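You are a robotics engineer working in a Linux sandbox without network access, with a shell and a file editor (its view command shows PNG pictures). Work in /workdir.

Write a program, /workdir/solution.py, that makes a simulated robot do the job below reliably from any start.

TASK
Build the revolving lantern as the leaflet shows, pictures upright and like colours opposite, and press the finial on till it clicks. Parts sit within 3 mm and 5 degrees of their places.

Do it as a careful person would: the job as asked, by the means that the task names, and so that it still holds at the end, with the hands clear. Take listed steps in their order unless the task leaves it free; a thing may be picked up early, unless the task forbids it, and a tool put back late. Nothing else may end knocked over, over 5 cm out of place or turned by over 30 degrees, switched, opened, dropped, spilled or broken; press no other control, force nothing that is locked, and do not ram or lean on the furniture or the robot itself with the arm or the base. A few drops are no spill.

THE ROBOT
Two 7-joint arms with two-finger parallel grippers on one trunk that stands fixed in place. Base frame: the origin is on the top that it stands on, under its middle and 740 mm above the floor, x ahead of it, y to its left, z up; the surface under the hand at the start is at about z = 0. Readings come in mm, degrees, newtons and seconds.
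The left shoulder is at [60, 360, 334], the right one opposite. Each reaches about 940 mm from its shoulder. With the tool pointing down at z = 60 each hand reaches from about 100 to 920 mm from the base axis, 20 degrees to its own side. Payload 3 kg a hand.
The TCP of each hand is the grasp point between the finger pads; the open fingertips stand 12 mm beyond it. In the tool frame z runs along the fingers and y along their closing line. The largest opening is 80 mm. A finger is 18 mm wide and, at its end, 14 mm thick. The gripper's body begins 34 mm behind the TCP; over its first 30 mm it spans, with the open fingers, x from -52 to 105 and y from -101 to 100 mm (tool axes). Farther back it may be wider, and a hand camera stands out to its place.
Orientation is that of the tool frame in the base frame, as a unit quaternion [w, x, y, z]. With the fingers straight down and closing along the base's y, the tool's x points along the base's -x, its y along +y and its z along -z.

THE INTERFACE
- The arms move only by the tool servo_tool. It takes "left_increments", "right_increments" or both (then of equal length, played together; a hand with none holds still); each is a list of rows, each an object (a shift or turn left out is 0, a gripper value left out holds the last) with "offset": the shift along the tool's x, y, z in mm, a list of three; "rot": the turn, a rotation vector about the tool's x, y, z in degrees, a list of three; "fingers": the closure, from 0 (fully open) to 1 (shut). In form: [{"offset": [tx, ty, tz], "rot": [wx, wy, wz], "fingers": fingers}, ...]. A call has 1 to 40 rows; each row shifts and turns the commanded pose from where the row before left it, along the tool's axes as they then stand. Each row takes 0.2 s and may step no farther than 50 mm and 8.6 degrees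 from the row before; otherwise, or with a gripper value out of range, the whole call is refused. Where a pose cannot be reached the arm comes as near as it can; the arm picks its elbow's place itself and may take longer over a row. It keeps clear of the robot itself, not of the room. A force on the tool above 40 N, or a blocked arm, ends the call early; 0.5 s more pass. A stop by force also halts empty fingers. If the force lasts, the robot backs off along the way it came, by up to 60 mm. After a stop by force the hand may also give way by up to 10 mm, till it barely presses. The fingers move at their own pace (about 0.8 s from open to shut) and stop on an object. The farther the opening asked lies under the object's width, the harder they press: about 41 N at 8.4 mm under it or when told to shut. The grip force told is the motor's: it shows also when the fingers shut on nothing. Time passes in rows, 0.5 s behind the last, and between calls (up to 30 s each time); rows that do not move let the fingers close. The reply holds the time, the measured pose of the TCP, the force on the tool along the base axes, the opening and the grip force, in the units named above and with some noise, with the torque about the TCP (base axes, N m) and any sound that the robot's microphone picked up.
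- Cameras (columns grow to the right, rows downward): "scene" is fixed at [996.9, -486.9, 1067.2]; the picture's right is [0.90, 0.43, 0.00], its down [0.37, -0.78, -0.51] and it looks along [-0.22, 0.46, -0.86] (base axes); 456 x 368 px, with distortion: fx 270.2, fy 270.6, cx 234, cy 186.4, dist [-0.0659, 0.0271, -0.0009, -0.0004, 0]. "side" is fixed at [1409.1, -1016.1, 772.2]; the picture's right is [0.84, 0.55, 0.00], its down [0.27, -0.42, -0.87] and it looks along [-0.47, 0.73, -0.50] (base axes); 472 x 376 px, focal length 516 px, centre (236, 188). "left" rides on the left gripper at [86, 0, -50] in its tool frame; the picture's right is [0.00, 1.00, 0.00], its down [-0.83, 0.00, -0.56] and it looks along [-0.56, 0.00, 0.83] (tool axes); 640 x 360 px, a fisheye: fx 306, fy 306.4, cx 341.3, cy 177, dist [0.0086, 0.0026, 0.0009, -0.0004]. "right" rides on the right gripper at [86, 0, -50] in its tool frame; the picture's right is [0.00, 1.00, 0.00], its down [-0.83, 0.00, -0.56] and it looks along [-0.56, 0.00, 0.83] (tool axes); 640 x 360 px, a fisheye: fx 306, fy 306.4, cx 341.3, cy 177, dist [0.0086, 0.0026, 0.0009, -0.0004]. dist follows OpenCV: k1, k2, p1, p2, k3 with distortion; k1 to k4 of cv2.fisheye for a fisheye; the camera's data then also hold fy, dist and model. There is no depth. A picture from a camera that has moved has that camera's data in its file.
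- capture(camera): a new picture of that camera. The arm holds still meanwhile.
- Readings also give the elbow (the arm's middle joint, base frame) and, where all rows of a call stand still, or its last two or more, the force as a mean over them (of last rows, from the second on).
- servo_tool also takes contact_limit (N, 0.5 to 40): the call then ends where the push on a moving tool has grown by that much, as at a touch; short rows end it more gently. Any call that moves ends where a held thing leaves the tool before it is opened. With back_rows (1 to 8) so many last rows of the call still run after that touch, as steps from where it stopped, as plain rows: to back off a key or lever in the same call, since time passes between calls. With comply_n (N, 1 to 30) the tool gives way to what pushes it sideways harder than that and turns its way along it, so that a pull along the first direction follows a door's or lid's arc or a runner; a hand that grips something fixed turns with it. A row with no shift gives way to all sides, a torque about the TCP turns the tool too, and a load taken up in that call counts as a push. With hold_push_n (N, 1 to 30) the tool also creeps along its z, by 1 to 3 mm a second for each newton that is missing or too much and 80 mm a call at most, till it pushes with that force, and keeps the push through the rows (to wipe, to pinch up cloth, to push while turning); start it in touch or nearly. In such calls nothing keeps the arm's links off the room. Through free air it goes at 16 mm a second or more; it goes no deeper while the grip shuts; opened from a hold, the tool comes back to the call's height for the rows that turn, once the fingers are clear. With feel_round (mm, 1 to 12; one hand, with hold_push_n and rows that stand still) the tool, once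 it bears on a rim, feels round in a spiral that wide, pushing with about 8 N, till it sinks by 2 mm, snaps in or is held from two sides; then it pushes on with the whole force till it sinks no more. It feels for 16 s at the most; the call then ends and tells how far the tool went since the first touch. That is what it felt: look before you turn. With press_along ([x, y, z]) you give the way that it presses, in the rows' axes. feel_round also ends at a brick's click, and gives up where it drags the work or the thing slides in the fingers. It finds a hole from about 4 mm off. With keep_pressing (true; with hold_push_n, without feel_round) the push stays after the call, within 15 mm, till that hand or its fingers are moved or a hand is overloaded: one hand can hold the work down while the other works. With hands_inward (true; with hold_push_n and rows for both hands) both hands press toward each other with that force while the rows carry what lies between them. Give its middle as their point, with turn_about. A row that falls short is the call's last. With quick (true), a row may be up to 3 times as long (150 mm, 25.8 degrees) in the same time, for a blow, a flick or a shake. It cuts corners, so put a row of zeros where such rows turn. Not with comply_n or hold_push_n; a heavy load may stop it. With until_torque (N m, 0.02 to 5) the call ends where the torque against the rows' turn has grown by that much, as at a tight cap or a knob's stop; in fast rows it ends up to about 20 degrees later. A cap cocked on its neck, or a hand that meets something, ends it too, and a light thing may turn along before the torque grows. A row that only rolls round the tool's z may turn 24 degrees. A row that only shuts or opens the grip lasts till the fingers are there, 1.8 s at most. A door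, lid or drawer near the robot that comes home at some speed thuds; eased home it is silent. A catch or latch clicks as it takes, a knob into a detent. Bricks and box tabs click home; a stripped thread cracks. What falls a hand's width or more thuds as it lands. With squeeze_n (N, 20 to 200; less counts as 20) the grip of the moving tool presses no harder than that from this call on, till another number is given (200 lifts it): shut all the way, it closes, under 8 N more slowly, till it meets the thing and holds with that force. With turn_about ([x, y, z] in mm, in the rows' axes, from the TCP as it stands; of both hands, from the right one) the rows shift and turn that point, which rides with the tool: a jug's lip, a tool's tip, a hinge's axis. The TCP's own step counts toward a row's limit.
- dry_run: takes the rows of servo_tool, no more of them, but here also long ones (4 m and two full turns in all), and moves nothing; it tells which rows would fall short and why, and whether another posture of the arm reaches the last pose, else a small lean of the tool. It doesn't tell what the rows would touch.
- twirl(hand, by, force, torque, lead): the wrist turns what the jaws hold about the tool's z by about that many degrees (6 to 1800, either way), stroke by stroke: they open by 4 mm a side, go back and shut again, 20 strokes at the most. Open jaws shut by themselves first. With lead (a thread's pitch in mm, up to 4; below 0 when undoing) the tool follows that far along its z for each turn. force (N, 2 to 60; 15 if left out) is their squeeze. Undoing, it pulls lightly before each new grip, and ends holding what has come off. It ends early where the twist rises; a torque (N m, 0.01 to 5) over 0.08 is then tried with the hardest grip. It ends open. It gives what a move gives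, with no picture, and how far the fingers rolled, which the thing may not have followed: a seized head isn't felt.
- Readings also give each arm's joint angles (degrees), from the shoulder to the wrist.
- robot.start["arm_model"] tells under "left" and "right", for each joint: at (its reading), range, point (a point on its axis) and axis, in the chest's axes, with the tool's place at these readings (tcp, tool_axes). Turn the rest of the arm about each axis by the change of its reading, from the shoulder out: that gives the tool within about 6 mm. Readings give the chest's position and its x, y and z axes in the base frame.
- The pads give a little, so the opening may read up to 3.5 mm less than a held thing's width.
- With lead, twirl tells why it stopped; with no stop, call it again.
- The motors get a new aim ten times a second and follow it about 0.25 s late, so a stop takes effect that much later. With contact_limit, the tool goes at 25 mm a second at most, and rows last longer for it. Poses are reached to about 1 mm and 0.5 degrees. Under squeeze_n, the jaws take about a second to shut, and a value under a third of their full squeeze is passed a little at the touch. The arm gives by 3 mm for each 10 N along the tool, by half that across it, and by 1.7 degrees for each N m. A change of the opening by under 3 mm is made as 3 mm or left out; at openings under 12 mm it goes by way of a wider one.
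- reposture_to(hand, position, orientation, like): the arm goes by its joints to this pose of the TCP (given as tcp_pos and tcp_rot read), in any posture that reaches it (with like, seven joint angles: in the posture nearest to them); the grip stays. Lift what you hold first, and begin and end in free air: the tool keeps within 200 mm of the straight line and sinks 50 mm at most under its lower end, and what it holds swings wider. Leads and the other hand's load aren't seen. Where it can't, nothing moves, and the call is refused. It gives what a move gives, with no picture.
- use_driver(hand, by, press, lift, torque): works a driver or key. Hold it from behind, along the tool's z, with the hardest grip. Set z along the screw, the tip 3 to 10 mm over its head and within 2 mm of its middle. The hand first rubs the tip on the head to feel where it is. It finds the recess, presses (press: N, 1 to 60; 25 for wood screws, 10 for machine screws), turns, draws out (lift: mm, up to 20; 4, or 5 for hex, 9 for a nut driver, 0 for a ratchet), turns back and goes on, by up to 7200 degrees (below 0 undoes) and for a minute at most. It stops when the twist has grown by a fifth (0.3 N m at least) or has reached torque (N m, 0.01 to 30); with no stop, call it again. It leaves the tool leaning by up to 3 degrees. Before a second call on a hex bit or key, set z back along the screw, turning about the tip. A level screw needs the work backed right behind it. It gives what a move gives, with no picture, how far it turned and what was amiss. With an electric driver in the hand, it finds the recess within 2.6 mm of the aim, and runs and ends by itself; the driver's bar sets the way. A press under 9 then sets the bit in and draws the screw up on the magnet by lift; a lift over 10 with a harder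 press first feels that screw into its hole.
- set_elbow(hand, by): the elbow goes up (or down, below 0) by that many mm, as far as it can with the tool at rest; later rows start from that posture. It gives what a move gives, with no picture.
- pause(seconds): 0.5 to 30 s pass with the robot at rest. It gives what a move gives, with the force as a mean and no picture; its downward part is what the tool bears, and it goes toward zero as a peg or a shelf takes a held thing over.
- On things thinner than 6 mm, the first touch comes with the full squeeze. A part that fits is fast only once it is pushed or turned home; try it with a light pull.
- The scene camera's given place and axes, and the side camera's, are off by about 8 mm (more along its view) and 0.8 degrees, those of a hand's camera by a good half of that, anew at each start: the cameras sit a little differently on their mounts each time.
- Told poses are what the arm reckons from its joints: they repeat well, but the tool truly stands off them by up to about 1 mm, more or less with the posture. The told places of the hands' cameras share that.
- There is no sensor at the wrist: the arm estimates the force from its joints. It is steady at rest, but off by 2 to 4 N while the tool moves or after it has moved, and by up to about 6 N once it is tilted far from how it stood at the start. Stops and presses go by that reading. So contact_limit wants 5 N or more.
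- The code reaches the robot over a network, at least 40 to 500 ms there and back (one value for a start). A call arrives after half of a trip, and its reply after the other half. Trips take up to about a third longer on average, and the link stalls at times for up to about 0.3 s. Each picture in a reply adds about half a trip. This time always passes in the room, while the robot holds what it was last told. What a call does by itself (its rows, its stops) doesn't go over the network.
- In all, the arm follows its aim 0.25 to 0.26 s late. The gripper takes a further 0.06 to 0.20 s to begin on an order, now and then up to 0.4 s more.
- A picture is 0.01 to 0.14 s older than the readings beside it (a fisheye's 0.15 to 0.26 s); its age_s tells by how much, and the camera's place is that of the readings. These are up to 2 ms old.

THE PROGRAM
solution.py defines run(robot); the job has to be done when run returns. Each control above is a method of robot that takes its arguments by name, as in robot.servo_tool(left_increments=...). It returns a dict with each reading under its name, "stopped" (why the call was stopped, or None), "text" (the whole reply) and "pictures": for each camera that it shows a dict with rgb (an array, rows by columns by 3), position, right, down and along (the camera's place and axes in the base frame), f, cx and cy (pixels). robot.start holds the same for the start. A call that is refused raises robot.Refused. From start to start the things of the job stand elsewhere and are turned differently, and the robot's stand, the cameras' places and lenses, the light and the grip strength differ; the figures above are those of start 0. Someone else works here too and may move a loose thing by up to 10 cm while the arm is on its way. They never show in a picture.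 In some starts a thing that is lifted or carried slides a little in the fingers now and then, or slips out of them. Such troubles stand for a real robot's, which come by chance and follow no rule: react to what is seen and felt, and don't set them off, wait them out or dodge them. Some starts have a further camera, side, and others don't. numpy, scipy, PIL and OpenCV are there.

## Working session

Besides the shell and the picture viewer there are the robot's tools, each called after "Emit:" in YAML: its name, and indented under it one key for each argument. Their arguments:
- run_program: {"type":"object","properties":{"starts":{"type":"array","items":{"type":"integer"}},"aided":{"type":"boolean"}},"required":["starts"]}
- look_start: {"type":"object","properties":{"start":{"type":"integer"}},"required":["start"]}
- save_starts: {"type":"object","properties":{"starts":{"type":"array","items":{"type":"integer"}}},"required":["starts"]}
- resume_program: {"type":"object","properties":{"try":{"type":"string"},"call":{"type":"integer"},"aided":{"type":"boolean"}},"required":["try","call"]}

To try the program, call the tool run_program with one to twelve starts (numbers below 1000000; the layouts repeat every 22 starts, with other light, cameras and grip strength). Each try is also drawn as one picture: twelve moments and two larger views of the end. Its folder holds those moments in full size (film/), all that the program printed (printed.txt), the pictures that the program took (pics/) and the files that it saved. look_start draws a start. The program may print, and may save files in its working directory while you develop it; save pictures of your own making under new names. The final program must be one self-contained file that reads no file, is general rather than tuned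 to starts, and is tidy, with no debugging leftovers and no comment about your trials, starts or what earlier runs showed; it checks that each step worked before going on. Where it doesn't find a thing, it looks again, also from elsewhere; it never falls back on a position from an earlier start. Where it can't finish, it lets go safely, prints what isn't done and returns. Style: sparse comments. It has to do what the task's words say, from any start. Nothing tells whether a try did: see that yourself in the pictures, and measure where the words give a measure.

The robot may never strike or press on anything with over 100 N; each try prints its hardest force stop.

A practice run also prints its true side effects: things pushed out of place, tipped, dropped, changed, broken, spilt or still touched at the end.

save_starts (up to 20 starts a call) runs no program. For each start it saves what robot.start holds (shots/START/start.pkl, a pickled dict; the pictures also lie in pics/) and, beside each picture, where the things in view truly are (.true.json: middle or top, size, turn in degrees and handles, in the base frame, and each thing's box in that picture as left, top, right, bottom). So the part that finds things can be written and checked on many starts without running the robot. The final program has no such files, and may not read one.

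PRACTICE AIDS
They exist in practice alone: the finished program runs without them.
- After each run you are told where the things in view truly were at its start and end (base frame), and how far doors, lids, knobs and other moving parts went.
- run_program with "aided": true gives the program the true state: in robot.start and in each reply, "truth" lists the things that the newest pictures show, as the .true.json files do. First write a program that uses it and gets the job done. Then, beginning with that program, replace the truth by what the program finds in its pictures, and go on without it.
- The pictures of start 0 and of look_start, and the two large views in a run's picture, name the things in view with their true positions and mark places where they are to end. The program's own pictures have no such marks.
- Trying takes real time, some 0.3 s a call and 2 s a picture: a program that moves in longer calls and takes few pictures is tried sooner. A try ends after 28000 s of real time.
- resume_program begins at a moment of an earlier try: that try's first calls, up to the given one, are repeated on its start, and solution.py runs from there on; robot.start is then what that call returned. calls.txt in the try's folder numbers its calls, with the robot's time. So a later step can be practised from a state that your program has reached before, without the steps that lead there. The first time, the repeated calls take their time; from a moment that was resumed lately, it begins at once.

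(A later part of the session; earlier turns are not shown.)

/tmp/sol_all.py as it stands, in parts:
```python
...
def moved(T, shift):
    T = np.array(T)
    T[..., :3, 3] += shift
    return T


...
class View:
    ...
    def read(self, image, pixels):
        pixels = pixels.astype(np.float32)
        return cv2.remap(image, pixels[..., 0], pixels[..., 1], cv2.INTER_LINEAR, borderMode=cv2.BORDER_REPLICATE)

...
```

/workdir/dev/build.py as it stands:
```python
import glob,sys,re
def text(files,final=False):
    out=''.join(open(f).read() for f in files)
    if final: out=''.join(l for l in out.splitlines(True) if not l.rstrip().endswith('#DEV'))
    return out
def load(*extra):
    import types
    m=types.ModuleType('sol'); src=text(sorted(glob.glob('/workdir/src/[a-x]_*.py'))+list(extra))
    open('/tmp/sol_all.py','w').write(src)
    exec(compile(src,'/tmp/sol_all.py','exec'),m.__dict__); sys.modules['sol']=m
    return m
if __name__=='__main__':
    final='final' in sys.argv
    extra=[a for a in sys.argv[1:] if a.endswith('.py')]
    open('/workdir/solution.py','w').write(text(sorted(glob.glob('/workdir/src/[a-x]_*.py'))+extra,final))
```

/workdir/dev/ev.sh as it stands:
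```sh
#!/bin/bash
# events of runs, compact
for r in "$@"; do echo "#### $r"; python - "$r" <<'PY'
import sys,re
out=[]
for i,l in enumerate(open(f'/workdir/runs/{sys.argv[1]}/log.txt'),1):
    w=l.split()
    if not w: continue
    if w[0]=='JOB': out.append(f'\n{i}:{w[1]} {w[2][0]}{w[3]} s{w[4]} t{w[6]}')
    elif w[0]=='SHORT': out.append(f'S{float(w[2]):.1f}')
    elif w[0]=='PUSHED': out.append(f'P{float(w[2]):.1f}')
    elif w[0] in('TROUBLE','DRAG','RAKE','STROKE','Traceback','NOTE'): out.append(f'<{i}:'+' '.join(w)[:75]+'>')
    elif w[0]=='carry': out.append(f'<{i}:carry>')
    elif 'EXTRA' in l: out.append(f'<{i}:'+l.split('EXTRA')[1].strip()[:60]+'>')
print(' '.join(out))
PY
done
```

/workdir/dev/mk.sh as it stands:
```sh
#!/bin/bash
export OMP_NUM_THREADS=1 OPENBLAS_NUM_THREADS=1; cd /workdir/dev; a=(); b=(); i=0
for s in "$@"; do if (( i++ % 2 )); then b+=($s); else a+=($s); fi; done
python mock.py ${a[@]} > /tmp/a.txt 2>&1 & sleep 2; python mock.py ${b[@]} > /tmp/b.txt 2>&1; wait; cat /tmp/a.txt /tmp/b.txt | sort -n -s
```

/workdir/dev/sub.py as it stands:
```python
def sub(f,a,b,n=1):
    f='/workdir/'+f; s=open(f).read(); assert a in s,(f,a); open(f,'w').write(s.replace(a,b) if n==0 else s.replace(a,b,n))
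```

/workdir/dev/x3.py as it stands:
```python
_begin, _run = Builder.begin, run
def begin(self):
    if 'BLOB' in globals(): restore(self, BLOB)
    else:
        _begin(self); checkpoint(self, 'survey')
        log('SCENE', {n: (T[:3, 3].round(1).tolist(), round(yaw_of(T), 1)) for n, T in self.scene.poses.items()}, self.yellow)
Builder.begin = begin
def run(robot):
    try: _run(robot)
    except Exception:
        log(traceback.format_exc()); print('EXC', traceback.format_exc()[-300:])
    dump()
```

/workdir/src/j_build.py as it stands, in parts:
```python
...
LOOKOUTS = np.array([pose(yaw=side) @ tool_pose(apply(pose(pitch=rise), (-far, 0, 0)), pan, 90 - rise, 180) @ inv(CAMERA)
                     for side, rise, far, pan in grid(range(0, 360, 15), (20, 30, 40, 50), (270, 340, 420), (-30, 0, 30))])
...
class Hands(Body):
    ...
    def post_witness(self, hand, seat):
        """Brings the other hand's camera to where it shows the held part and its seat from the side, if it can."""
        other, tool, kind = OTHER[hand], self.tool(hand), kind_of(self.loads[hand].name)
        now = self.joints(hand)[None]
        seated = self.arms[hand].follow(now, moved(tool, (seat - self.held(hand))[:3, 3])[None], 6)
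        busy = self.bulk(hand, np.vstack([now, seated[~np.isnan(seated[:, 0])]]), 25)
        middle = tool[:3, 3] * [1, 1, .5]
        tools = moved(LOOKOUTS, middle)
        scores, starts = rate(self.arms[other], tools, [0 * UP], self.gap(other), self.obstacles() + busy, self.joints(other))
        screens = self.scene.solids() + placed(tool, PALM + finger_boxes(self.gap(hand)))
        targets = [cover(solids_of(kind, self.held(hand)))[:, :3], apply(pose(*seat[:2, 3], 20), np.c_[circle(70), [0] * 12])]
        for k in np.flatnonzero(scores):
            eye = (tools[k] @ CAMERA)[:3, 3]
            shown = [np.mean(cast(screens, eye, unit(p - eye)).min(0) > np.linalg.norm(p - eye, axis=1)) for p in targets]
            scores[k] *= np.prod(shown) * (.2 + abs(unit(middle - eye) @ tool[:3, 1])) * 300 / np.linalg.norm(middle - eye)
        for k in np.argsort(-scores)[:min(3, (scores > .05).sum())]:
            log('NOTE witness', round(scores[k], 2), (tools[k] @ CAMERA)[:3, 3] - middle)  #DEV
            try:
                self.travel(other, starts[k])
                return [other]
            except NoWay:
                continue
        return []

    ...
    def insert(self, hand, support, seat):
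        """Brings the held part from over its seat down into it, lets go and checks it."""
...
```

```bash
cd /workdir && cat dev/sub.py; python - <<'EOF'
import sys; sys.path.insert(0,'dev')
open('dev/sub.py','w').write('''def sub(p,*pairs):
    p='/workdir/'+p; s=open(p).read()
    for a,b in zip(pairs[::2],pairs[1::2]):
        assert s.count(a)==1,(p,a,s.count(a)); s=s.replace(a,b)
    open(p,'w').write(s)
''')
from sub import sub
sub('src/j_build.py',"        tools = moved(LOOKOUTS, middle)\n","""        tools = moved(LOOKOUTS, middle)
        tools = tools[(tools[:, 0, 3] > 450) & ((tools[:, 1, 3] - middle[1]) * self.arms[other].side < 0)]
""")
EOF
dev/mk.sh $(seq 0 21) | sed -E 's/ (li|po|pa|sp|fr|ro|dr)[lr]-?[0-9]+:\.[5-9][0-9]?//g; s/ w\.[2-9][0-9]?//g; s/ w1\.[0-9]*//g' | cut -c1-600
```

```text
def sub(f,a,b,n=1):
    f='/workdir/'+f; s=open(f).read(); assert a in s,(f,a); open(f,'w').write(s.replace(a,b) if n==0 else s.replace(a,b,n))
0 ok (12, '   SHORT finial -5') 24s <RAKE finial 0.07> <STROKE 0.22 [-38.64 -10.35 0. ]> <carry> <DRAG panel stand panel#1 left [39. 7. 0.] 0.042 0.003 0.95> <DRAG base post#2 left [39. 9. 0.] 0.269 0.066 0.97> fir65:.77
1 ok (12, 'DRAG post stand po') 34s <DRAG post stand post#0 left [18. -0. -0.] 0.376 0.003 0.82> <DRAG base post#1 left [-34. 22. 0.] 0.244 0.007 0.99> <carry> <carry> <carry> <carry> fir65:.85
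2 ok (14, 'JOB post#2 left 2 ') 20s drl30:.49 <DRAG post stand post#0 right [ 38. -13. -0.] 0.242 0.0 0.66> <carry> fir65:.79
3 ok (9, '   carry option le') 27s <DRAG post stand post#0 left [36. 2. 0.] 0.549 0.004 0.91> <DRAG panel stand panel#2 left [-32. 0. -0.] 0.266 0.006 0.97> <carry> <carry> <carry> fir65:.7 w.14
4 ok (15, 'JOB panel#3 left 2') 26s <DRAG panel stand panel#1 left [32. 4. 0.] 0.076 0.006 0.95> <DRAG base post#3 right [18. -3. 0.] 0.311 0.116 0.97> <carry> <carry> fir65:.65
5 ok (13, 'JOB light left 0 0') 11s <carry> fir70:.7
6 ok (12, 'JOB panel#3 left 1') 19s lil-40:.21 <DRAG post stand post#0 left [18. 0. 0.] 0.583 0.0 0.81> <carry> <carry> fil65:.79
7 ok (11, 'JOB light left 0 0') 29s <RAKE light 0.04> <STROKE 0.12 [-42.43 42.43 0. ]> w.15 lil-20:.39 <DRAG post stand post#0 right [36. -1. 0.] 0.1 0.0 0.63> <DRAG panel stand panel#2 left [-16. 1. 0.] 0.36 0.008 0.96> <carry> <carry> fir65:.77
8 ok (9, 'JOB post#2 left 2 ') 36s <carry> <carry> <DRAG post stand post#0 left [ 15. -37. 0.] 0.002 0.0 0.63> <DRAG panel stand panel#2 left [-40. -2. 0.] 0.056 0.004 0.96> fil65:.8
9 ok (15, 'JOB post#3 left 0 ') 31s <RAKE finial 0.15> <STROKE 0.28 [-38.64 -10.35 0. ]> <carry> <RAKE light 0.13> <STROKE 0.18 [-57.5 99.59 0. ]> <DRAG post stand post#0 left [ 38. -12. 0.] 0.404 0.002 0.92> <DRAG panel stand panel#1 left [40. 3. 0.] 0.257 0.007 0.98> <carry> <carry> fir65:.85
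10 ok (5, '   carry option ri') 25s <DRAG post stand post#0 left [36. -4. 0.] 0.597 0.0 0.6> <DRAG panel stand panel#2 left [-16. -3. -0.] 0.346 0.008 0.9> <carry> <carry> fir65:.86
11 ok (13, 'JOB light left 0 0') 36s <RAKE light 0.21> <STROKE 0.28 -6.47 -24.15 0. ]> lil-30:.39 <DRAG panel stand panel#1 left [24. -0. -0.] 0.368 0.008 0.96> <carry> <carry> <TROUBLE the right arm finds no clear way> <carry> <carry> <TROUBLE the right arm finds no clear way> <carry> <carry> <TROUBLE the right arm finds no clear way> <carry> <carry> <carry> <carry> fir65:.85
12 ok (15, '   carry option le') 22s <DRAG post stand post#0 left [18. 2. -0.] 0.664 0.005 0.92> <DRAG panel stand panel#1 left [23. -6. -0.] 0.517 0.008 0.96> <carry> fil65:.59 w.19
13 ok (4, 'JOB light left 0 0') 19s lil-10:.15 <DRAG post stand post#0 right [ 37. -16. -0.] 0.437 0.0 0.84> <DRAG panel stand panel#1 left [ 30. -11. 0.] 0.53 0.008 0.98> fir70:.66
14 FAILED the panel is out of reach (12, 'JOB panel#2 left 2') 41s <carry> <RAKE light 0.04> <STROKE 0.08 [-57.5 -99.59 0. ]> lil-30:.35 <DRAG post stand post#0 left [ 20. -35. 0.] 0.287 0.001 0.9> <TROUBLE the panel is out of reach> <TROUBLE the panel is out of reach> <TROUBLE the panel is out of reach> <TROUBLE the panel is out of reach> <TROUBLE the panel is out of reach> <TROUBLE the panel is out of reach>
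15 ok (11, 'JOB panel#3 left 3') 20s lil-20:.14 <DRAG post stand post#0 right [36. 1. 0.] 0.531 0.004 0.91> pal10:.49 <carry> <carry> fir65:.79
16 ok (14, 'JOB panel#3 left 2') 19s <DRAG post stand post#0 left [35. 7. -0.] 0.415 0.0 0.81> <DRAG panel stand panel#1 left [24. 4. -0.] 0.329 0.008 0.97> fir70:.59
17 ok (9, 'JOB light left 0 0') 20s <carry> <carry> lil-30:.25 <DRAG panel stand panel#1 left [32. -2. 0.] 0.373 0.008 0.97> <carry> <carry> fir65:.81 w.19
18 ok (7, '   carry option le') 21s <RAKE light 0.22> <STROKE 0.30 [-24.15 6.47 0. ]> <DRAG post stand post#0 left [18. 4. 0.] 0.556 0.006 0.95> <DRAG panel stand panel#1 left [15. -5. -0.] 0.611 0.089 0.97> <carry> fil65:.77
19 ok (6, '   carry option ri') 26s <RAKE finial 0.02> <STROKE 0.04 [-42.43 -42.43 0. ]> w.07 <carry> <RAKE light 0.04> <STROKE 0.07 [-12.5 -21.65 0. ]> w.09 lil-40:.11 <DRAG post stand post#0 left [36. 18. 0.] 0.47 0.0 0.9> <DRAG panel stand panel#1 left [16. -2. 0.] 0.219 0.008 0.96> pal30:.37 fir65:.41
20 ok (13, 'JOB panel#3 left 2') 29s <RAKE light 0.09> <STROKE 0.15 [-42.43 42.43 0. ]> lir-30:.36 <DRAG panel stand panel#1 left [31. 6. 0.] 0.238 0.007 0.96> <carry> <carry> <carry> fir65:.83
21 ok (15, '   carry option le') 23s <RAKE finial 0.00> lil-30:.4 <RAKE finial 0.09> <STROKE 0.12 [-42.5 73.61 0. ]> <carry> <RAKE drum 0.23> <STROKE 0.38 [-6.47 24.15 0. ]> <DRAG post stand post#0 left [18. -2. -0.] 0.491 0.0 0.78> <DRAG panel stand panel#1 left [24. -2. 0.] 0.393 0.008 0.96> fir65:.81
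```

```bash
cd /workdir && python dev/build.py dev/hooks.py dev/x3.py && python -c "import solution"
```

```text
(no output)
```

Emit:
run_program:
  starts: [0,1,5,13]

```text
start 0: the program ran to its end; ended at 509 s after 433 calls; force stops 0; side effects: none; picture: runs/018_start0/film.png
truly, at the start (base frame, mm): lantern base middle [571.0, 37.0, 11.0], turned 76.0 degrees; lantern light middle [854.0, 60.0, 9.0], turned 71.0 degrees; spindle middle [762.0, 134.0, 47.0], turned 79.0 degrees; paper drum middle [709.0, -18.0, 36.0], turned -92.0 degrees; grooved post middle [769.0, 173.0, 73.0], turned 79.0 degrees; grooved post middle [777.0, 212.0, 73.0], turned 79.0 degrees; grooved post middle [784.0, 252.0, 73.0], turned 79.0 degrees; grooved post middle [792.0, 291.0, 73.0], turned 79.0 degrees; yellow lantern panel middle [813.0, 439.0, 63.0], turned 100.0 degrees; pink lantern panel middle [779.0, 433.0, 63.0], turned 100.0 degrees; yellow lantern panel middle [742.0, 427.0, 63.0], turned 100.0 degrees; pink lantern panel middle [705.0, 421.0, 63.0], turned 100.0 degrees; top frame middle [827.0, -371.0, 16.0], turned -76.0 degrees; lantern roof middle [762.0, -202.0, 31.0], turned 88.0 degrees; finial middle [905.0, -173.0, 9.0], turned 166.0 degrees; beater middle [405.0, -194.0, 63.0], turned -90.0 degrees
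truly, at the end (base frame, mm): lantern base middle [571.0, 37.0, 11.0], turned 76.0 degrees; lantern light middle [854.0, 60.0, 9.0], turned 71.0 degrees; spindle middle [760.0, 143.0, 47.0], turned 78.0 degrees; paper drum middle [709.0, -18.0, 36.0], turned -92.0 degrees; grooved post middle [768.0, 181.0, 73.0], turned 79.0 degrees; grooved post middle [777.0, 221.0, 73.0], turned 78.0 degrees; grooved post middle [785.0, 260.0, 73.0], turned 78.0 degrees; grooved post middle [794.0, 299.0, 73.0], turned 78.0 degrees; yellow lantern panel middle [813.0, 439.0, 63.0], turned 100.0 degrees; pink lantern panel middle [779.0, 433.0, 63.0], turned 100.0 degrees; yellow lantern panel middle [742.0, 427.0, 63.0], turned 100.0 degrees; pink lantern panel middle [705.0, 421.0, 63.0], turned 100.0 degrees; top frame middle [827.0, -371.0, 16.0], turned -76.0 degrees; lantern roof middle [762.0, -202.0, 31.0], turned 88.0 degrees; finial middle [876.0, -182.0, 9.0], turned -133.0 degrees; xylophone leaflet middle [559.0, 380.0, 133.0], turned -90.0 degrees
Not finished, since the post does not go into its place. Not built in: light, spindle, drum, post, panel, frame, roof, finial.

start 1: the program ran to its end; ended at 761 s after 582 calls; force stops 0; side effects: none; picture: runs/018_start1/film.png
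truly, at the start (base frame, mm): lantern base middle [765.0, -9.0, 11.0], turned 83.0 degrees; lantern light middle [638.0, 82.0, 9.0], turned 44.0 degrees; spindle middle [732.0, 145.0, 47.0], turned 89.0 degrees; paper drum middle [841.0, 147.0, 36.0], turned -82.0 degrees; grooved post middle [733.0, 185.0, 73.0], turned 89.0 degrees; grooved post middle [734.0, 225.0, 73.0], turned 89.0 degrees; grooved post middle [735.0, 265.0, 73.0], turned 89.0 degrees; grooved post middle [736.0, 305.0, 73.0], turned 89.0 degrees; yellow lantern panel middle [852.0, 419.0, 63.0], turned 105.0 degrees; pink lantern panel middle [820.0, 410.0, 63.0], turned 105.0 degrees; yellow lantern panel middle [783.0, 400.0, 63.0], turned 105.0 degrees; pink lantern panel middle [746.0, 391.0, 63.0], turned 105.0 degrees; top frame middle [812.0, -425.0, 14.0], turned -26.0 degrees; lantern roof middle [737.0, -217.0, 31.0], turned 97.0 degrees; finial middle [629.0, -47.0, 9.0], turned -27.0 degrees; beater middle [405.0, -194.0, 63.0], turned -90.0 degrees
truly, at the end (base frame, mm): lantern base middle [745.0, 31.0, 11.0], turned 88.0 degrees; lantern light middle [745.0, 31.0, 27.0], turned 36.0 degrees; paper drum middle [746.0, 30.0, 87.0], turned -101.0 degrees; grooved post middle [689.0, -96.0, 8.0], turned 147.0 degrees; grooved post middle [695.0, 86.0, 73.0], turned 89.0 degrees; grooved post middle [637.0, 63.0, 8.0], turned 81.0 degrees; grooved post middle [801.0, 82.0, 73.0], turned -92.0 degrees; yellow lantern panel middle [788.0, 30.0, 73.0], turned 74.0 degrees; pink lantern panel middle [748.0, 84.0, 73.0], turned 178.0 degrees; yellow lantern panel middle [693.0, 34.0, 73.0], turned 88.0 degrees; pink lantern panel middle [724.0, -102.0, 18.0], turned -7.0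 degrees; top frame middle [812.0, -425.0, 14.0], turned -26.0 degrees; lantern roof middle [738.0, -219.0, 31.0], turned 97.0 degrees; finial middle [629.0, -47.0, 9.0], turned -27.0 degrees; lantern leaflet middle [539.0, -380.0, 133.0], turned 89.0 degrees; xylophone leaflet middle [559.0, 380.0, 133.0], turned -90.0 degrees
Not finished, since the panel is nowhere to be seen. Not built in: panel, frame, roof, finial.

start 5: the program ran to its end; ended at 1135 s after 683 calls; force stops 0; side effects: none; picture: runs/018_start5/film.png
truly, at the start (base frame, mm): lantern base middle [715.0, -62.0, 11.0], turned 99.0 degrees; lantern light middle [836.0, 76.0, 9.0], turned -2.0 degrees; spindle middle [734.0, 82.0, 47.0], turned 84.0 degrees; paper drum middle [853.0, 189.0, 36.0], turned 49.0 degrees; grooved post middle [738.0, 122.0, 73.0], turned 84.0 degrees; grooved post middle [742.0, 162.0, 73.0], turned 84.0 degrees; grooved post middle [746.0, 202.0, 73.0], turned 84.0 degrees; grooved post middle [750.0, 242.0, 73.0], turned 84.0 degrees; yellow lantern panel middle [846.0, 363.0, 63.0], turned 80.0 degrees; pink lantern panel middle [813.0, 369.0, 63.0], turned 80.0 degrees; yellow lantern panel middle [776.0, 376.0, 63.0], turned 80.0 degrees; pink lantern panel middle [738.0, 382.0, 63.0], turned 80.0 degrees; top frame middle [800.0, -457.0, 18.0], turned 33.0 degrees; lantern roof middle [821.0, -245.0, 31.0], turned 123.0 degrees; finial middle [854.0, -28.0, 9.0], turned -72.0 degrees; lantern leaflet middle [545.0, -424.0, 133.0], turned 89.0 degrees
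truly, at the end (base frame, mm): lantern base middle [713.0, -57.0, 11.0], turned 99.0 degrees; lantern light middle [714.0, -57.0, 27.0], turned -39.0 degrees; spindle middle [714.0, -57.0, 65.0], turned 130.0 degrees; paper drum middle [714.0, -58.0, 87.0], turned -46.0 degrees; grooved post middle [739.0, -184.0, 8.0], turned 62.0 degrees; grooved post middle [584.0, -28.0, 8.0], turned -154.0 degrees; grooved post middle [652.0, -13.0, 73.0], turned 8.0 degrees; grooved post middle [757.0, 4.0, 73.0], turned -171.0 degrees; yellow lantern panel middle [765.0, -49.0, 72.0], turned -83.0 degrees; pink lantern panel middle [705.0, -5.0, 73.0], turned -171.0 degrees; yellow lantern panel middle [661.0, -66.0, 72.0], turned 99.0 degrees; pink lantern panel middle [722.0, -108.0, 72.0], turned -171.0 degrees; top frame middle [713.0, -57.0, 133.0], turned 99.0 degrees; lantern roof middle [713.0, -57.0, 162.0], turned 98.0 degrees; finial middle [707.0, -324.0, 9.0], turned 83.0 degrees; lantern leaflet middle [545.0, -424.0, 133.0], turned 89.0 degrees
Not finished, since the base is nowhere to be seen. Not built in: finial.

start 13: the program ran to its end; ended at 953 s after 584 calls; force stops 0; side effects: none; picture: runs/018_start13/film.png
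truly, at the start (base frame, mm): lantern base middle [606.0, -115.0, 11.0], turned 62.0 degrees; lantern light middle [845.0, 192.0, 9.0], turned -132.0 degrees; spindle middle [719.0, 45.0, 47.0], turned 94.0 degrees; paper drum middle [863.0, 95.0, 36.0], turned -94.0 degrees; grooved post middle [716.0, 85.0, 73.0], turned 94.0 degrees; grooved post middle [714.0, 125.0, 73.0], turned 94.0 degrees; grooved post middle [711.0, 165.0, 73.0], turned 94.0 degrees; grooved post middle [708.0, 205.0, 73.0], turned 94.0 degrees; yellow lantern panel middle [813.0, 296.0, 63.0], turned 69.0 degrees; pink lantern panel middle [781.0, 308.0, 63.0], turned 69.0 degrees; yellow lantern panel middle [746.0, 322.0, 63.0], turned 69.0 degrees; pink lantern panel middle [710.0, 335.0, 63.0], turned 69.0 degrees; top frame middle [821.0, -358.0, 14.0], turned -20.0 degrees; lantern roof middle [822.0, -137.0, 31.0], turned 159.0 degrees; finial middle [696.0, -416.0, 9.0], turned 19.0 degrees; xylophone leaflet middle [559.0, 280.0, 133.0], turned -90.0 degrees
truly, at the end (base frame, mm): lantern base middle [599.0, -97.0, 11.0], turned 60.0 degrees; lantern light middle [600.0, -97.0, 27.0], turned -102.0 degrees; spindle middle [599.0, -97.0, 65.0], turned 120.0 degrees; paper drum middle [600.0, -97.0, 87.0], turned -165.0 degrees; grooved post middle [637.0, 60.0, 11.0], turned -38.0 degrees; grooved post middle [527.0, -117.0, 73.0], turned 60.0 degrees; grooved post middle [642.0, -42.0, 26.0], turned 31.0 degrees; grooved post middle [524.0, -202.0, 8.0], turned -169.0 degrees; yellow lantern panel middle [848.0, 286.0, 62.0], turned 70.0 degrees; pink lantern panel middle [807.0, 299.0, 63.0], turned 70.0 degrees; yellow lantern panel middle [776.0, 310.0, 62.0],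 turned 70.0 degrees; pink lantern panel middle [697.0, -158.0, 19.0], turned 58.0 degrees; top frame middle [821.0, -358.0, 14.0], turned -20.0 degrees; lantern roof middle [823.0, -137.0, 31.0], turned 159.0 degrees; finial middle [696.0, -416.0, 9.0], turned 19.0 degrees; lantern leaflet middle [539.0, -478.0, 133.0], turned 89.0 degrees
Not finished, since the panel does not sit right. Not built in: panel, frame, roof, finial.
```

```bash
cd /workdir; dev/ev.sh $(ls runs | grep ^018) | sed -E 's/<[0-9]+:NOTE witness ([0-9.]+)[^>]*>/w\1/g' | cut -c1-330
```

```text
#### 018_start0
<44:RAKE finial 0.07009476858776176 ('right', 'post#0') 1> <57:STROKE 0.2879655666298456 0.22772274238827334 [ 935.25 -168.4 2.5 ] [-38.64> <61:{'stopped in row 13 (right hand)': "the force on the tool ch> <67:NOTE refused 3> w0.39 <110:{'stopped in row 4 (right hand)': "the force on the tool cha> S9.7 <121:{'stopped in row 4 (r
#### 018_start1

45:light r0 s0.89 t10 w0.55 <80:{'stopped in row 5 (right hand)': "the force on the tool cha> S-0.0 
102:spindle r0 s0.79 t30 w0.75 <128:NOTE slid> <140:{'stopped in row 7 (right hand)': "the force on the tool cha> S0.9 
162:drum l0 s0.88 t20 w0.99 <197:{'stopped in row 21 (left hand)': "the force on the tool cha> S1.2 <219:DRAG post stand post#0 left [18. -0. 0.] 0.379 0.003 0.81> 
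238:post#1 l0 s0.93 t5 w0.51 <275:{'stopped in row 7 (left hand)': "the force on the tool chan> S0.2 
297:post#0 l2 s0.53 t-35 w0.62 <336:{'stopped in row 7 (left hand)': "the force on the tool chan> S0.9 
358:post#2 l1 s0.8 t0 w0.61 <396:{'stopped in row 7 (left hand)': "the force on the tool chan> S0.1 
418:post#3 l3 s0.71 t-15 w0.44 <454:{'stopped in row 7 (left hand)': "the force on the tool chan> S-0.0 <476:DRAG base post#2 left [-34. 22. 0.] 0.241 0.006 0.99> 
497:panel#0 l2 s0.35 t30 w0.43 <535:{'stopped in row 3 (left hand)': "the force on the tool chan> S-0.3 
557:panel#3 l1 s0.77 t-5 w0.66 <598:{'stopped in row 3 (left hand)': "the force on the tool chan> S0.5 <618:TROUBLE the panel does not sit right> 
622:panel#3 r1 s0.78 t5 w0.37 <644:TROUBLE the base is not where it was> <659:{'stopped in row 8 (right hand)': "the force on the tool cha> 
663:panel#3 l3 s0.83 t5 <670:TROUBLE the panel is not where it was> <716:TROUBLE the panel is nowhere to be seen> 
720:panel#1 l3 s0.74 t15 w0.29 <759:{'stopped in row 3 (left hand)': "the force on the tool chan> S-0.4 
781:panel#2 l0 s0.9 t0 w0.39 S0.3 
844:panel#3 r1 s0.89 t0 <852:TROUBLE the panel is not where it was> <887:TROUBLE the panel is nowhere to be seen> 
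891:panel#3 r1 s0.93 t0 <897:TROUBLE the panel is not where it was> <932:TROUBLE the panel is nowhere to be seen> 
936:panel#3 l1 s0.84 t-5 <943:TROUBLE the panel is not where it was> <979:TROUBLE the panel is nowhere to be seen>
#### 018_start13

45:light l0 s0.15 t-10 <59:NOTE refused 3> w0.61 <83:{'stopped in row 4 (left hand)': "the force on the tool chan> S0.3 
105:spindle r0 s0.83 t30 w0.67 <141:{'stopped in row 6 (right hand)': "the force on the tool cha> S0.4 
163:drum l0 s0.77 t30 w0.96 <198:{'stopped in row 21 (left hand)': "the force on the tool cha> S1.7 <208:{'stopped in row 5 (left hand)': "the force on the tool chan> P1.7 <230:DRAG post stand post#0 right [36. 2. 0.] 0.44 0.0 0.77> <249:TROUBLE the post stand is not where it was> <264:DRAG post stand post#0 left [35. 10. 0.] 0.
282:post#1 l1 s0.95 t-5 w0.43 <317:{'stopped in row 7 (left hand)': "the force on the tool chan> S0.4 
339:post#2 l3 s0.86 t-10 w0.5 <377:{'stopped in row 7 (left hand)': "the force on the tool chan> S0.0 
399:post#3 l2 s0.86 t5 w0.57 <437:{'stopped in row 7 (left hand)': "the force on the tool chan> S0.3 
459:post#0 l0 s0.95 t0 w0.35 <498:{'stopped in row 7 (left hand)': "the force on the tool chan> S0.3 <520:DRAG panel stand panel#1 left [ 30. -11. -0.] 0.453 0.008 0.96> 
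547:panel#3 l2 s0.79 t-10 w0.78 <585:{'stopped in row 4 (left hand)': "the force on the tool chan> S-0.2 <605:TROUBLE the panel does not sit right> 
609:panel#3 r2 s0.76 t5 w0.35 <633:NOTE slid> <645:{'stopped in row 3 (right hand)': "the force on the tool cha> <654:NOTE slid> S-1.1 <666:TROUBLE the panel does not show in its place> <717:TROUBLE the panel is nowhere to be seen> 
721:panel#0 l1 s0.83 t-10 w0.53 <745:TROUBLE the base is not where it was> w0.16 <783:{'stopped in row 4 (left hand)': "the force on the tool chan> S0.8 
804:panel#0 l3 s0.84 t-10 w0.47 <842:{'stopped in row 40 (left hand)': "the force on the tool cha> S16.3 <853:{'stopped in row 4 (left hand)': "the force on the tool chan> S15.7 <864:{'stopped in row 3 (left hand)': "the force on the tool chan> S15.9 <875:{'stopped in row 4 (left hand)': "the force on the tool chan> S15.6 <886:{
#### 018_start5
<44:carry> <57:NOTE refused 3> <62:{'stopped in row 8 (right hand)': "the force on the tool cha> 
70:light l0 s0.51 t-20 w0.59 <107:{'stopped in row 4 (left hand)': "the force on the tool chan> S0.6 
129:spindle r0 s0.83 t30 w0.67 <168:{'stopped in row 7 (right hand)': "the force on the tool cha> S0.3 
190:drum l0 s0.67 t-10 <203:NOTE refused 3> w0.74 <228:{'stopped in row 21 (left hand)': "the force on the tool cha> S1.6 <238:{'stopped in row 5 (left hand)': "the force on the tool chan> P1.5 
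260:post#2 l1 s0.91 t-5 w0.5 <297:{'stopped in row 7 (left hand)': "the force on the tool chan> S0.8 
319:post#0 r3 s0.8 t30 w0.37 <356:{'stopped in row 7 (right hand)': "the force on the tool cha> <365:NOTE slid> S0.7 
379:post#1 l2 s0.87 t-5 w0.61 <417:{'stopped in row 7 (left hand)': "the force on the tool chan> S0.3 
439:post#3 l0 s0.92 t5 w0.28 <477:{'stopped in row 7 (left hand)': "the force on the tool chan> S0.8 
499:panel#3 l2 s0.6 t15 w0.68 <529:NOTE slid> <550:NOTE slid> S-4.7 <562:TROUBLE the panel does not sit right> 
566:panel#0 l3 s0.75 t25 w0.38 <603:NOTE slid> <606:{'stopped in row 4 (left hand)': "the force on the tool chan> S0.8 
628:panel#3 r2 s0.75 t-5 w0.37 <653:NOTE slid> <665:{'stopped in row 4 (right hand)': "the force on the tool cha> <674:NOTE slid> S0.0 
688:panel#2 l1 s0.94 t0 w0.46 S1.1 
749:panel#1 l0 s0.91 t0 w0.24 <790:{'stopped in row 3 (left hand)': "the force on the tool chan> S0.3 
812:frame r0 s0.95 t0 w0.24 <849:{'stopped in row 7 (right hand)': "the force on the tool cha> S0.3 
871:roof r0 s0.96 t0 w0.26 <909:{'stopped in row 6 (right hand)': "the force on the tool cha> S0.2 
931:finial r0 s0.73 t70 w0.27 <957:TROUBLE the base is not where it was> <983:TROUBLE the base is nowhere to be seen> <987:{'stopped in row 7 (right hand)': "the force on the tool cha> 
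991:finial r0 s0.65 t70 <1003:NOTE refused 3> <1005:NOTE refused 2> w0.17 <1016:TROUBLE the base is not where it was> <1023:NOTE refused 3> <1046:TROUBLE the base is nowhere to be seen> <1050:{'stopped in row 8 (right hand)': "the force on the tool cha> 
1054:finial r0 s0.39 t65 w0.26 <1075:TROUBLE the base is not where it was> <1103:TROUBLE the base is nowhere to be seen> <1106:{'stopped in row 8 (right hand)': "the force on the tool cha>
```

```bash
cd /workdir && ls && wc -l src/*.py dev/*.py dev/*.sh && ls runs | tail -20
```

```text
dev
pics
runs
shots
solution.py
src
start0
view
    87 src/a_geom.py
   167 src/b_arm.py
    58 src/c_parts.py
   110 src/d_view.py
    96 src/e_find.py
   128 src/f_fit.py
    81 src/f_mounts.py
    80 src/g_scene.py
    96 src/h_plan.py
   156 src/i_body.py
   292 src/j_build.py
   360 src/k_builder.py
    13 src/l_run.py
    15 dev/build.py
    10 dev/cp.py
    17 dev/data.py
    12 dev/det.py
    13 dev/det2.py
    25 dev/det3.py
    19 dev/det4.py
    22 dev/dims.py
    18 dev/draw.py
     4 dev/est.py
    58 dev/feas.py
    35 dev/feas2.py
    24 dev/feas3.py
    20 dev/feas4.py
    27 dev/feas5.py
    26 dev/fv.py
    44 dev/hooks.py
    39 dev/kin.py
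    44 dev/lib0.py
     9 dev/load.py
     9 dev/m1.py
     9 dev/m2.py
    21 dev/m3.py
     8 dev/m4.py
    17 dev/m5.py
    35 dev/meas.py
    58 dev/mock.py
    17 dev/montage.py
    21 dev/plan1.py
     8 dev/res.py
    14 dev/show.py
     5 dev/sub.py
    16 dev/t1.py
    17 dev/t2.py
    11 dev/t3.py
     9 dev/t4.py
    13 dev/t5.py
    15 dev/t6.py
    14 dev/t7.py
    19 dev/tab.py
     4 dev/tab2.py
    17 dev/top.py
    71 dev/vis.py
    25 dev/world0.py
    22 dev/x1.py
    29 dev/x2.py
    12 dev/x3.py
    12 dev/x4.py
    17 dev/ev.sh
     3 dev/lg.sh
     4 dev/mk.sh
     3 dev/par.sh
  2760 total
010_start14
010_start15
010_start16
010_start17
010_start18
010_start20
010_start21
011_start12
012_start5
013_start5
014_start5
015_start5
016_start0
016_start1
016_start5
017_start0
018_start0
018_start1
018_start13
018_start5
```

```bash
cd /workdir && cat src/a_geom.py src/b_arm.py src/c_parts.py
```

```text
"""Builds the revolving lantern with two arms and their hand cameras (mm, degrees, base frame)."""
import itertools
from collections import namedtuple

import cv2
import numpy as np
from scipy.optimize import least_squares
from scipy.spatial.transform import Rotation

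HANDS = ('right', 'left')
OTHER = {'right': 'left', 'left': 'right'}
UP = np.array([0., 0., 1.])


class Failed(Exception):
    """A step could not be done."""


class Refusal(Failed):
    """The robot would not make a move."""


class NoWay(Failed):
    """No clear way leads to a pose."""


class Missing(Failed):
    """A thing is not where it should be."""

    def __init__(self, name, how='is not where it was'):
        super().__init__(f'the {kind_of(name)} {how}')
        self.name = name


# ---------------------------------------------------------------- poses

def pose(x=0., y=0., z=0., yaw=0., pitch=0., roll=0.):
    T = np.eye(4)
    T[:3, :3] = Rotation.from_euler('ZYX', [yaw, pitch, roll], degrees=True).as_matrix()
    T[:3, 3] = x, y, z
    return T


def twist(d):
    T = np.eye(4)
    T[:3, :3] = Rotation.from_rotvec(d[3:], degrees=True).as_matrix()
    T[:3, 3] = d[:3]
    return T


def moved(T, shift):
    T = np.array(T)
    T[..., :3, 3] += shift
    return T


def apply(T, points):
    return np.asarray(points, float) @ T[:3, :3].T + T[:3, 3]


def inv(T):
    return np.linalg.inv(T)


def unit(v):
    return v / (np.linalg.norm(v, axis=-1, keepdims=True) + 1e-12)


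def dot(a, b):
    return (a * b).sum(-1)


def yaw_of(T):
    return np.degrees(np.arctan2(T[1, 0], T[0, 0]))


def lean_of(T):
    return np.degrees(np.arccos(np.clip(T[2, 2], -1, 1)))


def rotvec(R):
    return Rotation.from_matrix(R).as_rotvec(degrees=True)


def tool_pose(point, heading, tilt=0., spin=0.):
    """Fingers leaning by tilt toward heading; with no spin the camera rides on the upper side."""
    return pose(*point, heading, 180 - tilt) @ pose(yaw=180 + spin)


# ---------------------------------------------------------------- arm model

LINKS = ((0, 0, 0), (0, 0, -90), (0, 316, 90), (82.5, 0, 90), (-82.5, 384, -90), (0, 0, 90), (88, 0, 90))
TOOL_LENGTH = 207.
STRAIGHT_ELBOW = np.arctan2(82.5, 316) + np.arctan2(82.5, 384)


class Arm:
    def __init__(self, hand, chest):
        self.hand = hand
        s = self.side = 1 if hand == 'right' else -1
        self.shoulder = np.array(chest, float) + [60, -360 * s, 0]
        self.signs = np.array([s, 1, s, -1, s, -1, s])
        self.zero = np.array([0, 0, 0, 0, 0, 180, 0])
        self.low = np.radians([-156, -92, -156, -166, -156, 10, -45 * s - 154])
        self.high = np.radians([156, 92, 156, -35, 156, 200, -45 * s + 154])
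        # Balls (x, y, z, radius) that cover the links, by the frame that they ride on.
        self.link_balls = {
            2: [(0, 0, -190, 75), (0, 0, -100, 75), (40, 0, -20, 85)],
            3: [(0, 0, 45, 75), (0, 0, -45, 75), (-70, 50, 0, 78)],
            4: [(0, 0, -275, 64), (0, 0, -228, 64), (0, 60 * s, -185, 44), (0, 80 * s, -150, 37),
                (0, 85 * s, -120, 36), (0, 85 * s, -90, 37), (0, 85 * s, -55, 44), (0, 82 * s, 0, 57),
                (0, 38 * s, 0, 57), (0, -6 * s, 0, 57)],
            7: [(0, 0, -228, 54), (0, 0, -190, 54)]}
        body = [(x, y, -46, 15) for x in (-11, 11) for y in np.linspace(-90, 90, 13)]
        body += [(0, y, -70, 27) for y in np.linspace(-79, 79, 9)]
        body += [(0, y, -90, 28) for y in np.linspace(-77, 77, 7)]
        body += [(x, y, -62, 18) for x in (-16, 16) for y in (-30, -10, 10, 30)]
        body += [(-42, y, z, 14) for y in (-8, 8) for z in (-53, -71)]
        body += [(x, y, z, 15) for x in (85, 100) for y in (-7, 7) for z in (-58, -73)]
        body += [(40, 0, -88, 20), (62, 0, -80, 20), (0, 0, -128, 50), (0, 0, -155, 50),
                 (0, -68 * s, -134, 33), (0, 65 * s, -120, 18), (0, 90 * s, -120, 18)]
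        self.body_balls = np.array(body, float)

    def from_readings(self, angles):
        return np.radians(self.zero + self.signs * np.array(angles, float))

    def to_readings(self, q):
        return ((np.degrees(q) - self.zero) * self.signs).tolist()

    def frames(self, q):
        q = np.atleast_2d(q)
        T, out = moved(np.eye(4), self.shoulder), []
        for (a, d, alpha), angle in zip(LINKS, q.T):
            turn = np.tile(np.eye(4), (len(q), 1, 1))
            turn[:, 0, 0] = turn[:, 1, 1] = np.cos(angle)
            turn[:, 1, 0] = np.sin(angle)
            turn[:, 0, 1] = -turn[:, 1, 0]
            turn[:, 2, 3] = d
            T = T @ pose(a, roll=alpha) @ turn
            out.append(T)
        return np.stack(out + [T @ pose(z=TOOL_LENGTH, yaw=180)], 1)

    def allows(self, q):
        return ((q > self.low) & (q < self.high)).all(-1)

    def may_reach(self, T):
        flange = T[:, :3, 3] - TOOL_LENGTH * T[:, :3, 2] - self.shoulder
        along = dot(flange, T[:, :3, 2])
        return np.hypot(np.sqrt(np.abs(dot(flange, flange) - along**2)) - 88, along) < 718

    def solve(self, T, swivel):
        """Joints for tool poses T with the elbow swung sideways by swivel; nan where out of reach."""
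        upper, fore = np.hypot(316, 82.5), np.hypot(384, 82.5)
        axis = T[:, :3, 2]
        flange = T[:, :3, 3] - TOOL_LENGTH * axis - self.shoulder
        forearm = unit(flange) - .5 * UP
        swivel = np.radians(swivel)[:, None]
        for _ in range(12):
            wrist = flange - 88 * unit(forearm - dot(forearm, axis)[:, None] * axis)
            d = np.linalg.norm(wrist, axis=1, keepdims=True)
            u = wrist / d
            across = unit(np.cross(UP, u))
            v = np.cos(swivel) * np.cross(u, across) + np.sin(swivel) * across
            rise = np.arccos(np.clip((upper**2 + d**2 - fore**2) / (2 * upper * d), -1, 1)) + np.arctan2(82.5, 316)
            fall = np.arccos(np.clip((fore**2 + d**2 - upper**2) / (2 * fore * d), -1, 1)) + np.arctan2(82.5, 384)
            forearm = np.cos(fall) * u - np.sin(fall) * v
        z3, x3 = np.cos(rise) * u + np.sin(rise) * v, np.sin(rise) * u - np.cos(rise) * v
        back = np.where(dot(z3[:, :2], u[:, :2]) < 0, -1, 1)
        q = np.zeros((len(T), 7))
        q[:, 0] = np.arctan2(back * z3[:, 1], back * z3[:, 0])
        q[:, 1] = back * np.arccos(z3[:, 2])
        local = np.einsum('nji,nj->ni', self.frames(q)[:, 2, :3, :3], x3)
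        q[:, 2] = np.arctan2(local[:, 1], local[:, 0])
        q[:, 3] = -(rise + fall)[:, 0]
        R = self.frames(q)[:, 3, :3, :3].transpose(0, 2, 1) @ T[:, :3, :3]
        q[:, 4] = np.arctan2(-R[:, 2, 2], R[:, 0, 2])
        q[:, 5] = np.arccos(np.clip(-R[:, 1, 2], -1, 1))
        middle = (self.low[6] + self.high[6]) / 2
        q[:, 6] = (np.arctan2(R[:, 1, 1], -R[:, 1, 0]) - middle + np.pi) % (2 * np.pi) - np.pi + middle
        miss = np.linalg.norm(self.frames(q)[:, 7, :3, 3] - T[:, :3, 3], axis=1)
        q[(miss > .5) | ~self.allows(q)] = np.nan
        return q

    def follow(self, q, T, steps):
        """Joints after a straight servo move from q to the tool poses T; nan where it falls short."""
        lost = np.isnan(q[:, 0])
        q = np.where(lost[:, None], (self.low + self.high) / 2, q)
        for left in list(range(steps, 0, -1)) + [1]:
            F = self.frames(q)
            axes, tcp = F[:, :7, :3, 2], F[:, 7, :3, 3]
            J = np.concatenate([np.cross(axes, tcp[:, None] - F[:, :7, :3, 3]) / 300, axes], 2)
            turn = np.radians(rotvec(T[:, :3, :3] @ F[:, 7, :3, :3].transpose(0, 2, 1)))
            error = np.hstack([(T[:, :3, 3] - tcp) / 300, turn])[..., None] / left
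            q = q + (J @ np.linalg.solve(J.transpose(0, 2, 1) @ J + 1e-5 * np.eye(6), error))[..., 0]
            lost |= ~self.allows(q)
        q[lost | (np.abs(error).max((1, 2)) > .02)] = np.nan
        return q

    def hand_balls(self, gap):
        rows = [(x, 7, z, 6.5) for x in (-3, 3) for z in (5.5, -3)] + [(0, 11, -14, 10), (0, 15, -26, 11)]
        fingers = [(x, s * (gap / 2 + y), z, r) for x, y, z, r in rows for s in (-1, 1)]
        return np.vstack([fingers, self.body_balls])

    def balls(self, q, tool_balls=None):
        F = self.frames(q)
        parts = list(self.link_balls.items()) + ([] if tool_balls is None else [(7, tool_balls)])
        return np.concatenate([placed_balls(F[:, i], np.array(b, float)) for i, b in parts], 1)


def placed_balls(T, balls):
    centres = balls[:, :3] @ T[:, :3, :3].transpose(0, 2, 1) + T[:, None, :3, 3]
    return np.concatenate([centres, np.broadcast_to(balls[:, 3:], centres.shape[:2] + (1,))], 2)


Solid = namedtuple('Solid', 'form pose half paint')


def clearances(solids, balls, cap=60.):
    """Gap between each ball (x, y, z, radius) and the nearest solid."""
    flat = np.ascontiguousarray(balls.reshape(-1, 4).T, np.float32)
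    best = np.full(flat.shape[1], cap, np.float32)
    low, high = (flat[:3] - flat[3]).min(1, initial=1e6) - cap, (flat[:3] + flat[3]).max(1, initial=-1e6) + cap
    for s in solids:
        R, origin = s.pose[:3, :3].astype(np.float32), s.pose[:3, 3:].astype(np.float32)
        extent = np.abs(R) @ s.half
        if (origin[:, 0] + extent < low).any() or (origin[:, 0] - extent > high).any():
            continue
        d = np.abs(R.T @ (flat[:3] - origin)) - s.half[:, None].astype(np.float32)
        near = np.flatnonzero(np.maximum(np.maximum(d[0], d[1]), d[2]) - flat[3] < best)
        r = 0 if s.form == 'box' else s.half[0]
        x, y, z = d[0, near] + r, d[1, near] + r, d[2, near]
        side = np.hypot(np.maximum(x, 0), np.maximum(y, 0)) + np.minimum(np.maximum(x, y), 0) - r
        full = np.hypot(np.maximum(side, 0), np.maximum(z, 0)) + np.minimum(np.maximum(side, z), 0)
        if s.form == 'ball':
            full = np.sqrt(x * x + y * y + (z + r)**2) - r
        best[near] = np.minimum(best[near], full - flat[3, near])
    return best.reshape(balls.shape[:-1])


def cast(solids, eye, rays):
    """Distance along each ray to each solid; inf where it misses."""
    out = np.full((len(solids), len(rays)), np.inf)
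    for row, s in zip(out, solids):
        o, d = (eye - s.pose[:3, 3]) @ s.pose[:3, :3], rays @ s.pose[:3, :3] + 1e-12
        enter, leave = ((-np.sign(d) * s.half - o) / d).max(1), ((np.sign(d) * s.half - o) / d).min(1)
        if s.form != 'box':
            n = 2 if s.form == 'rod' else 3
            a, b = dot(d[:, :n], d[:, :n]), d[:, :n] @ o[:n]
            root = b * b - a * (o[:n] @ o[:n] - s.half[0]**2)
            half = np.sign(root) * np.sqrt(np.abs(root))
            enter, leave = np.maximum(enter, (-b - half) / a), np.minimum(leave, (-b + half) / a)
        hit = (enter < leave) & (enter > 0)
        row[hit] = enter[hit]
    return out


# ---------------------------------------------------------------- parts

def box(hx, hy, z0, z1, x=0., y=0., paint=None):
    return Solid('box', pose(x, y, (z0 + z1) / 2), np.array([hx, hy, (z1 - z0) / 2]), paint)


def rod(r, z0, z1, paint=None):
    return box(r, r, z0, z1, paint=paint)._replace(form='rod')


def ball(r, z, paint=None):
    return box(r, r, z - r, z + r, paint=paint)._replace(form='ball')


def slope(x0, z0, x1, z1, half_width, paint=None):
    T = pose((x0 + x1) / 2, 0, (z0 + z1) / 2, pitch=np.degrees(np.arctan2(x1 - x0, z1 - z0)))
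    return Solid('box', T, np.array([2, half_width, np.hypot(x1 - x0, z1 - z0) / 2]), paint)


CORNERS = ((53, 53), (-53, 53), (-53, -53), (53, -53))
POST_SLOTS = (-40, 0, 40, 80)
PANEL_SLOTS = (-55.5, -18.5, 18.5, 55.5)

# A part has its origin in the middle of its lowest face; the outlines of painted solids are looked for.
SHAPES = {
    'base': [box(70, 70, 0, 18, paint='lacquer'), rod(24.5, 18, 21.8, 'lacquer'), rod(24.5, 21.8, 22, 'gold')]
    + [box(4.5, 4.5, 18, 18.05, x, y, 'dark') for x, y in CORNERS],
    'light': [rod(20, 0, 16.5), rod(20, 16.5, 18, 'ivory'), rod(3.3, 18, 18.05, 'dark')],
    'spindle': [rod(3, 0, 81, 'wood'), rod(7, 12, 27, 'wood')],
    'drum': [rod(34, 0, 54), rod(33, 54, 54.1, 'fan'), rod(7, 54, 72, 'red')],
    'post': [box(4, 4, 1, 127, paint='wood'), box(3, 3, 127, 132), box(8, 8, 11, 121, paint='wood')],
    'panel': [box(48, 2, 0, 109, paint='print'), box(48, 2, 108.9, 109.05, paint='red')],
    'frame': [box(70, 16.85, 0, 12, 0, s, 'lacquer') for s in (-53.15, 53.15)]
    + [box(16.85, 70, 0, 12, s, 0, 'lacquer') for s in (-53.15, 53.15)]
    + [box(4.8, 4.8, 12, 12.05, x, y, 'dark') for x, y in CORNERS],
    'roof': [box(35, 35, 0, 10), box(63, 63, 10, 12.8, paint='green'), box(50, 50, 12, 19, paint='green'),
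             box(31, 31, 19, 29, paint='green'), box(13, 13, 36, 53, paint='red'), rod(3, 53, 61, 'gold')],
    'finial': [ball(10.5, 9.5, 'wood'), ball(6.5, 23.5, 'wood')],
    'post stand': [box(100, 30, 0, 18, paint='wood')],
    'panel stand': [box(45, 75, 0, 26, paint='wood')],
    'unknown': [box(260, 1200, 0, 270, 700)],
    'leaflet': [slope(95, 1, -55, 264, 210, 'paper'), slope(-94, 0, -57, 262, 128),
                box(96, 210, 0, 4, paint='paper')],
}


def kind_of(name):
    return name.split('#')[0]


def placed(T, solids):
    return [s._replace(pose=T @ s.pose) for s in solids]


def solids_of(name, T):
    return placed(T, SHAPES[kind_of(name)])
```

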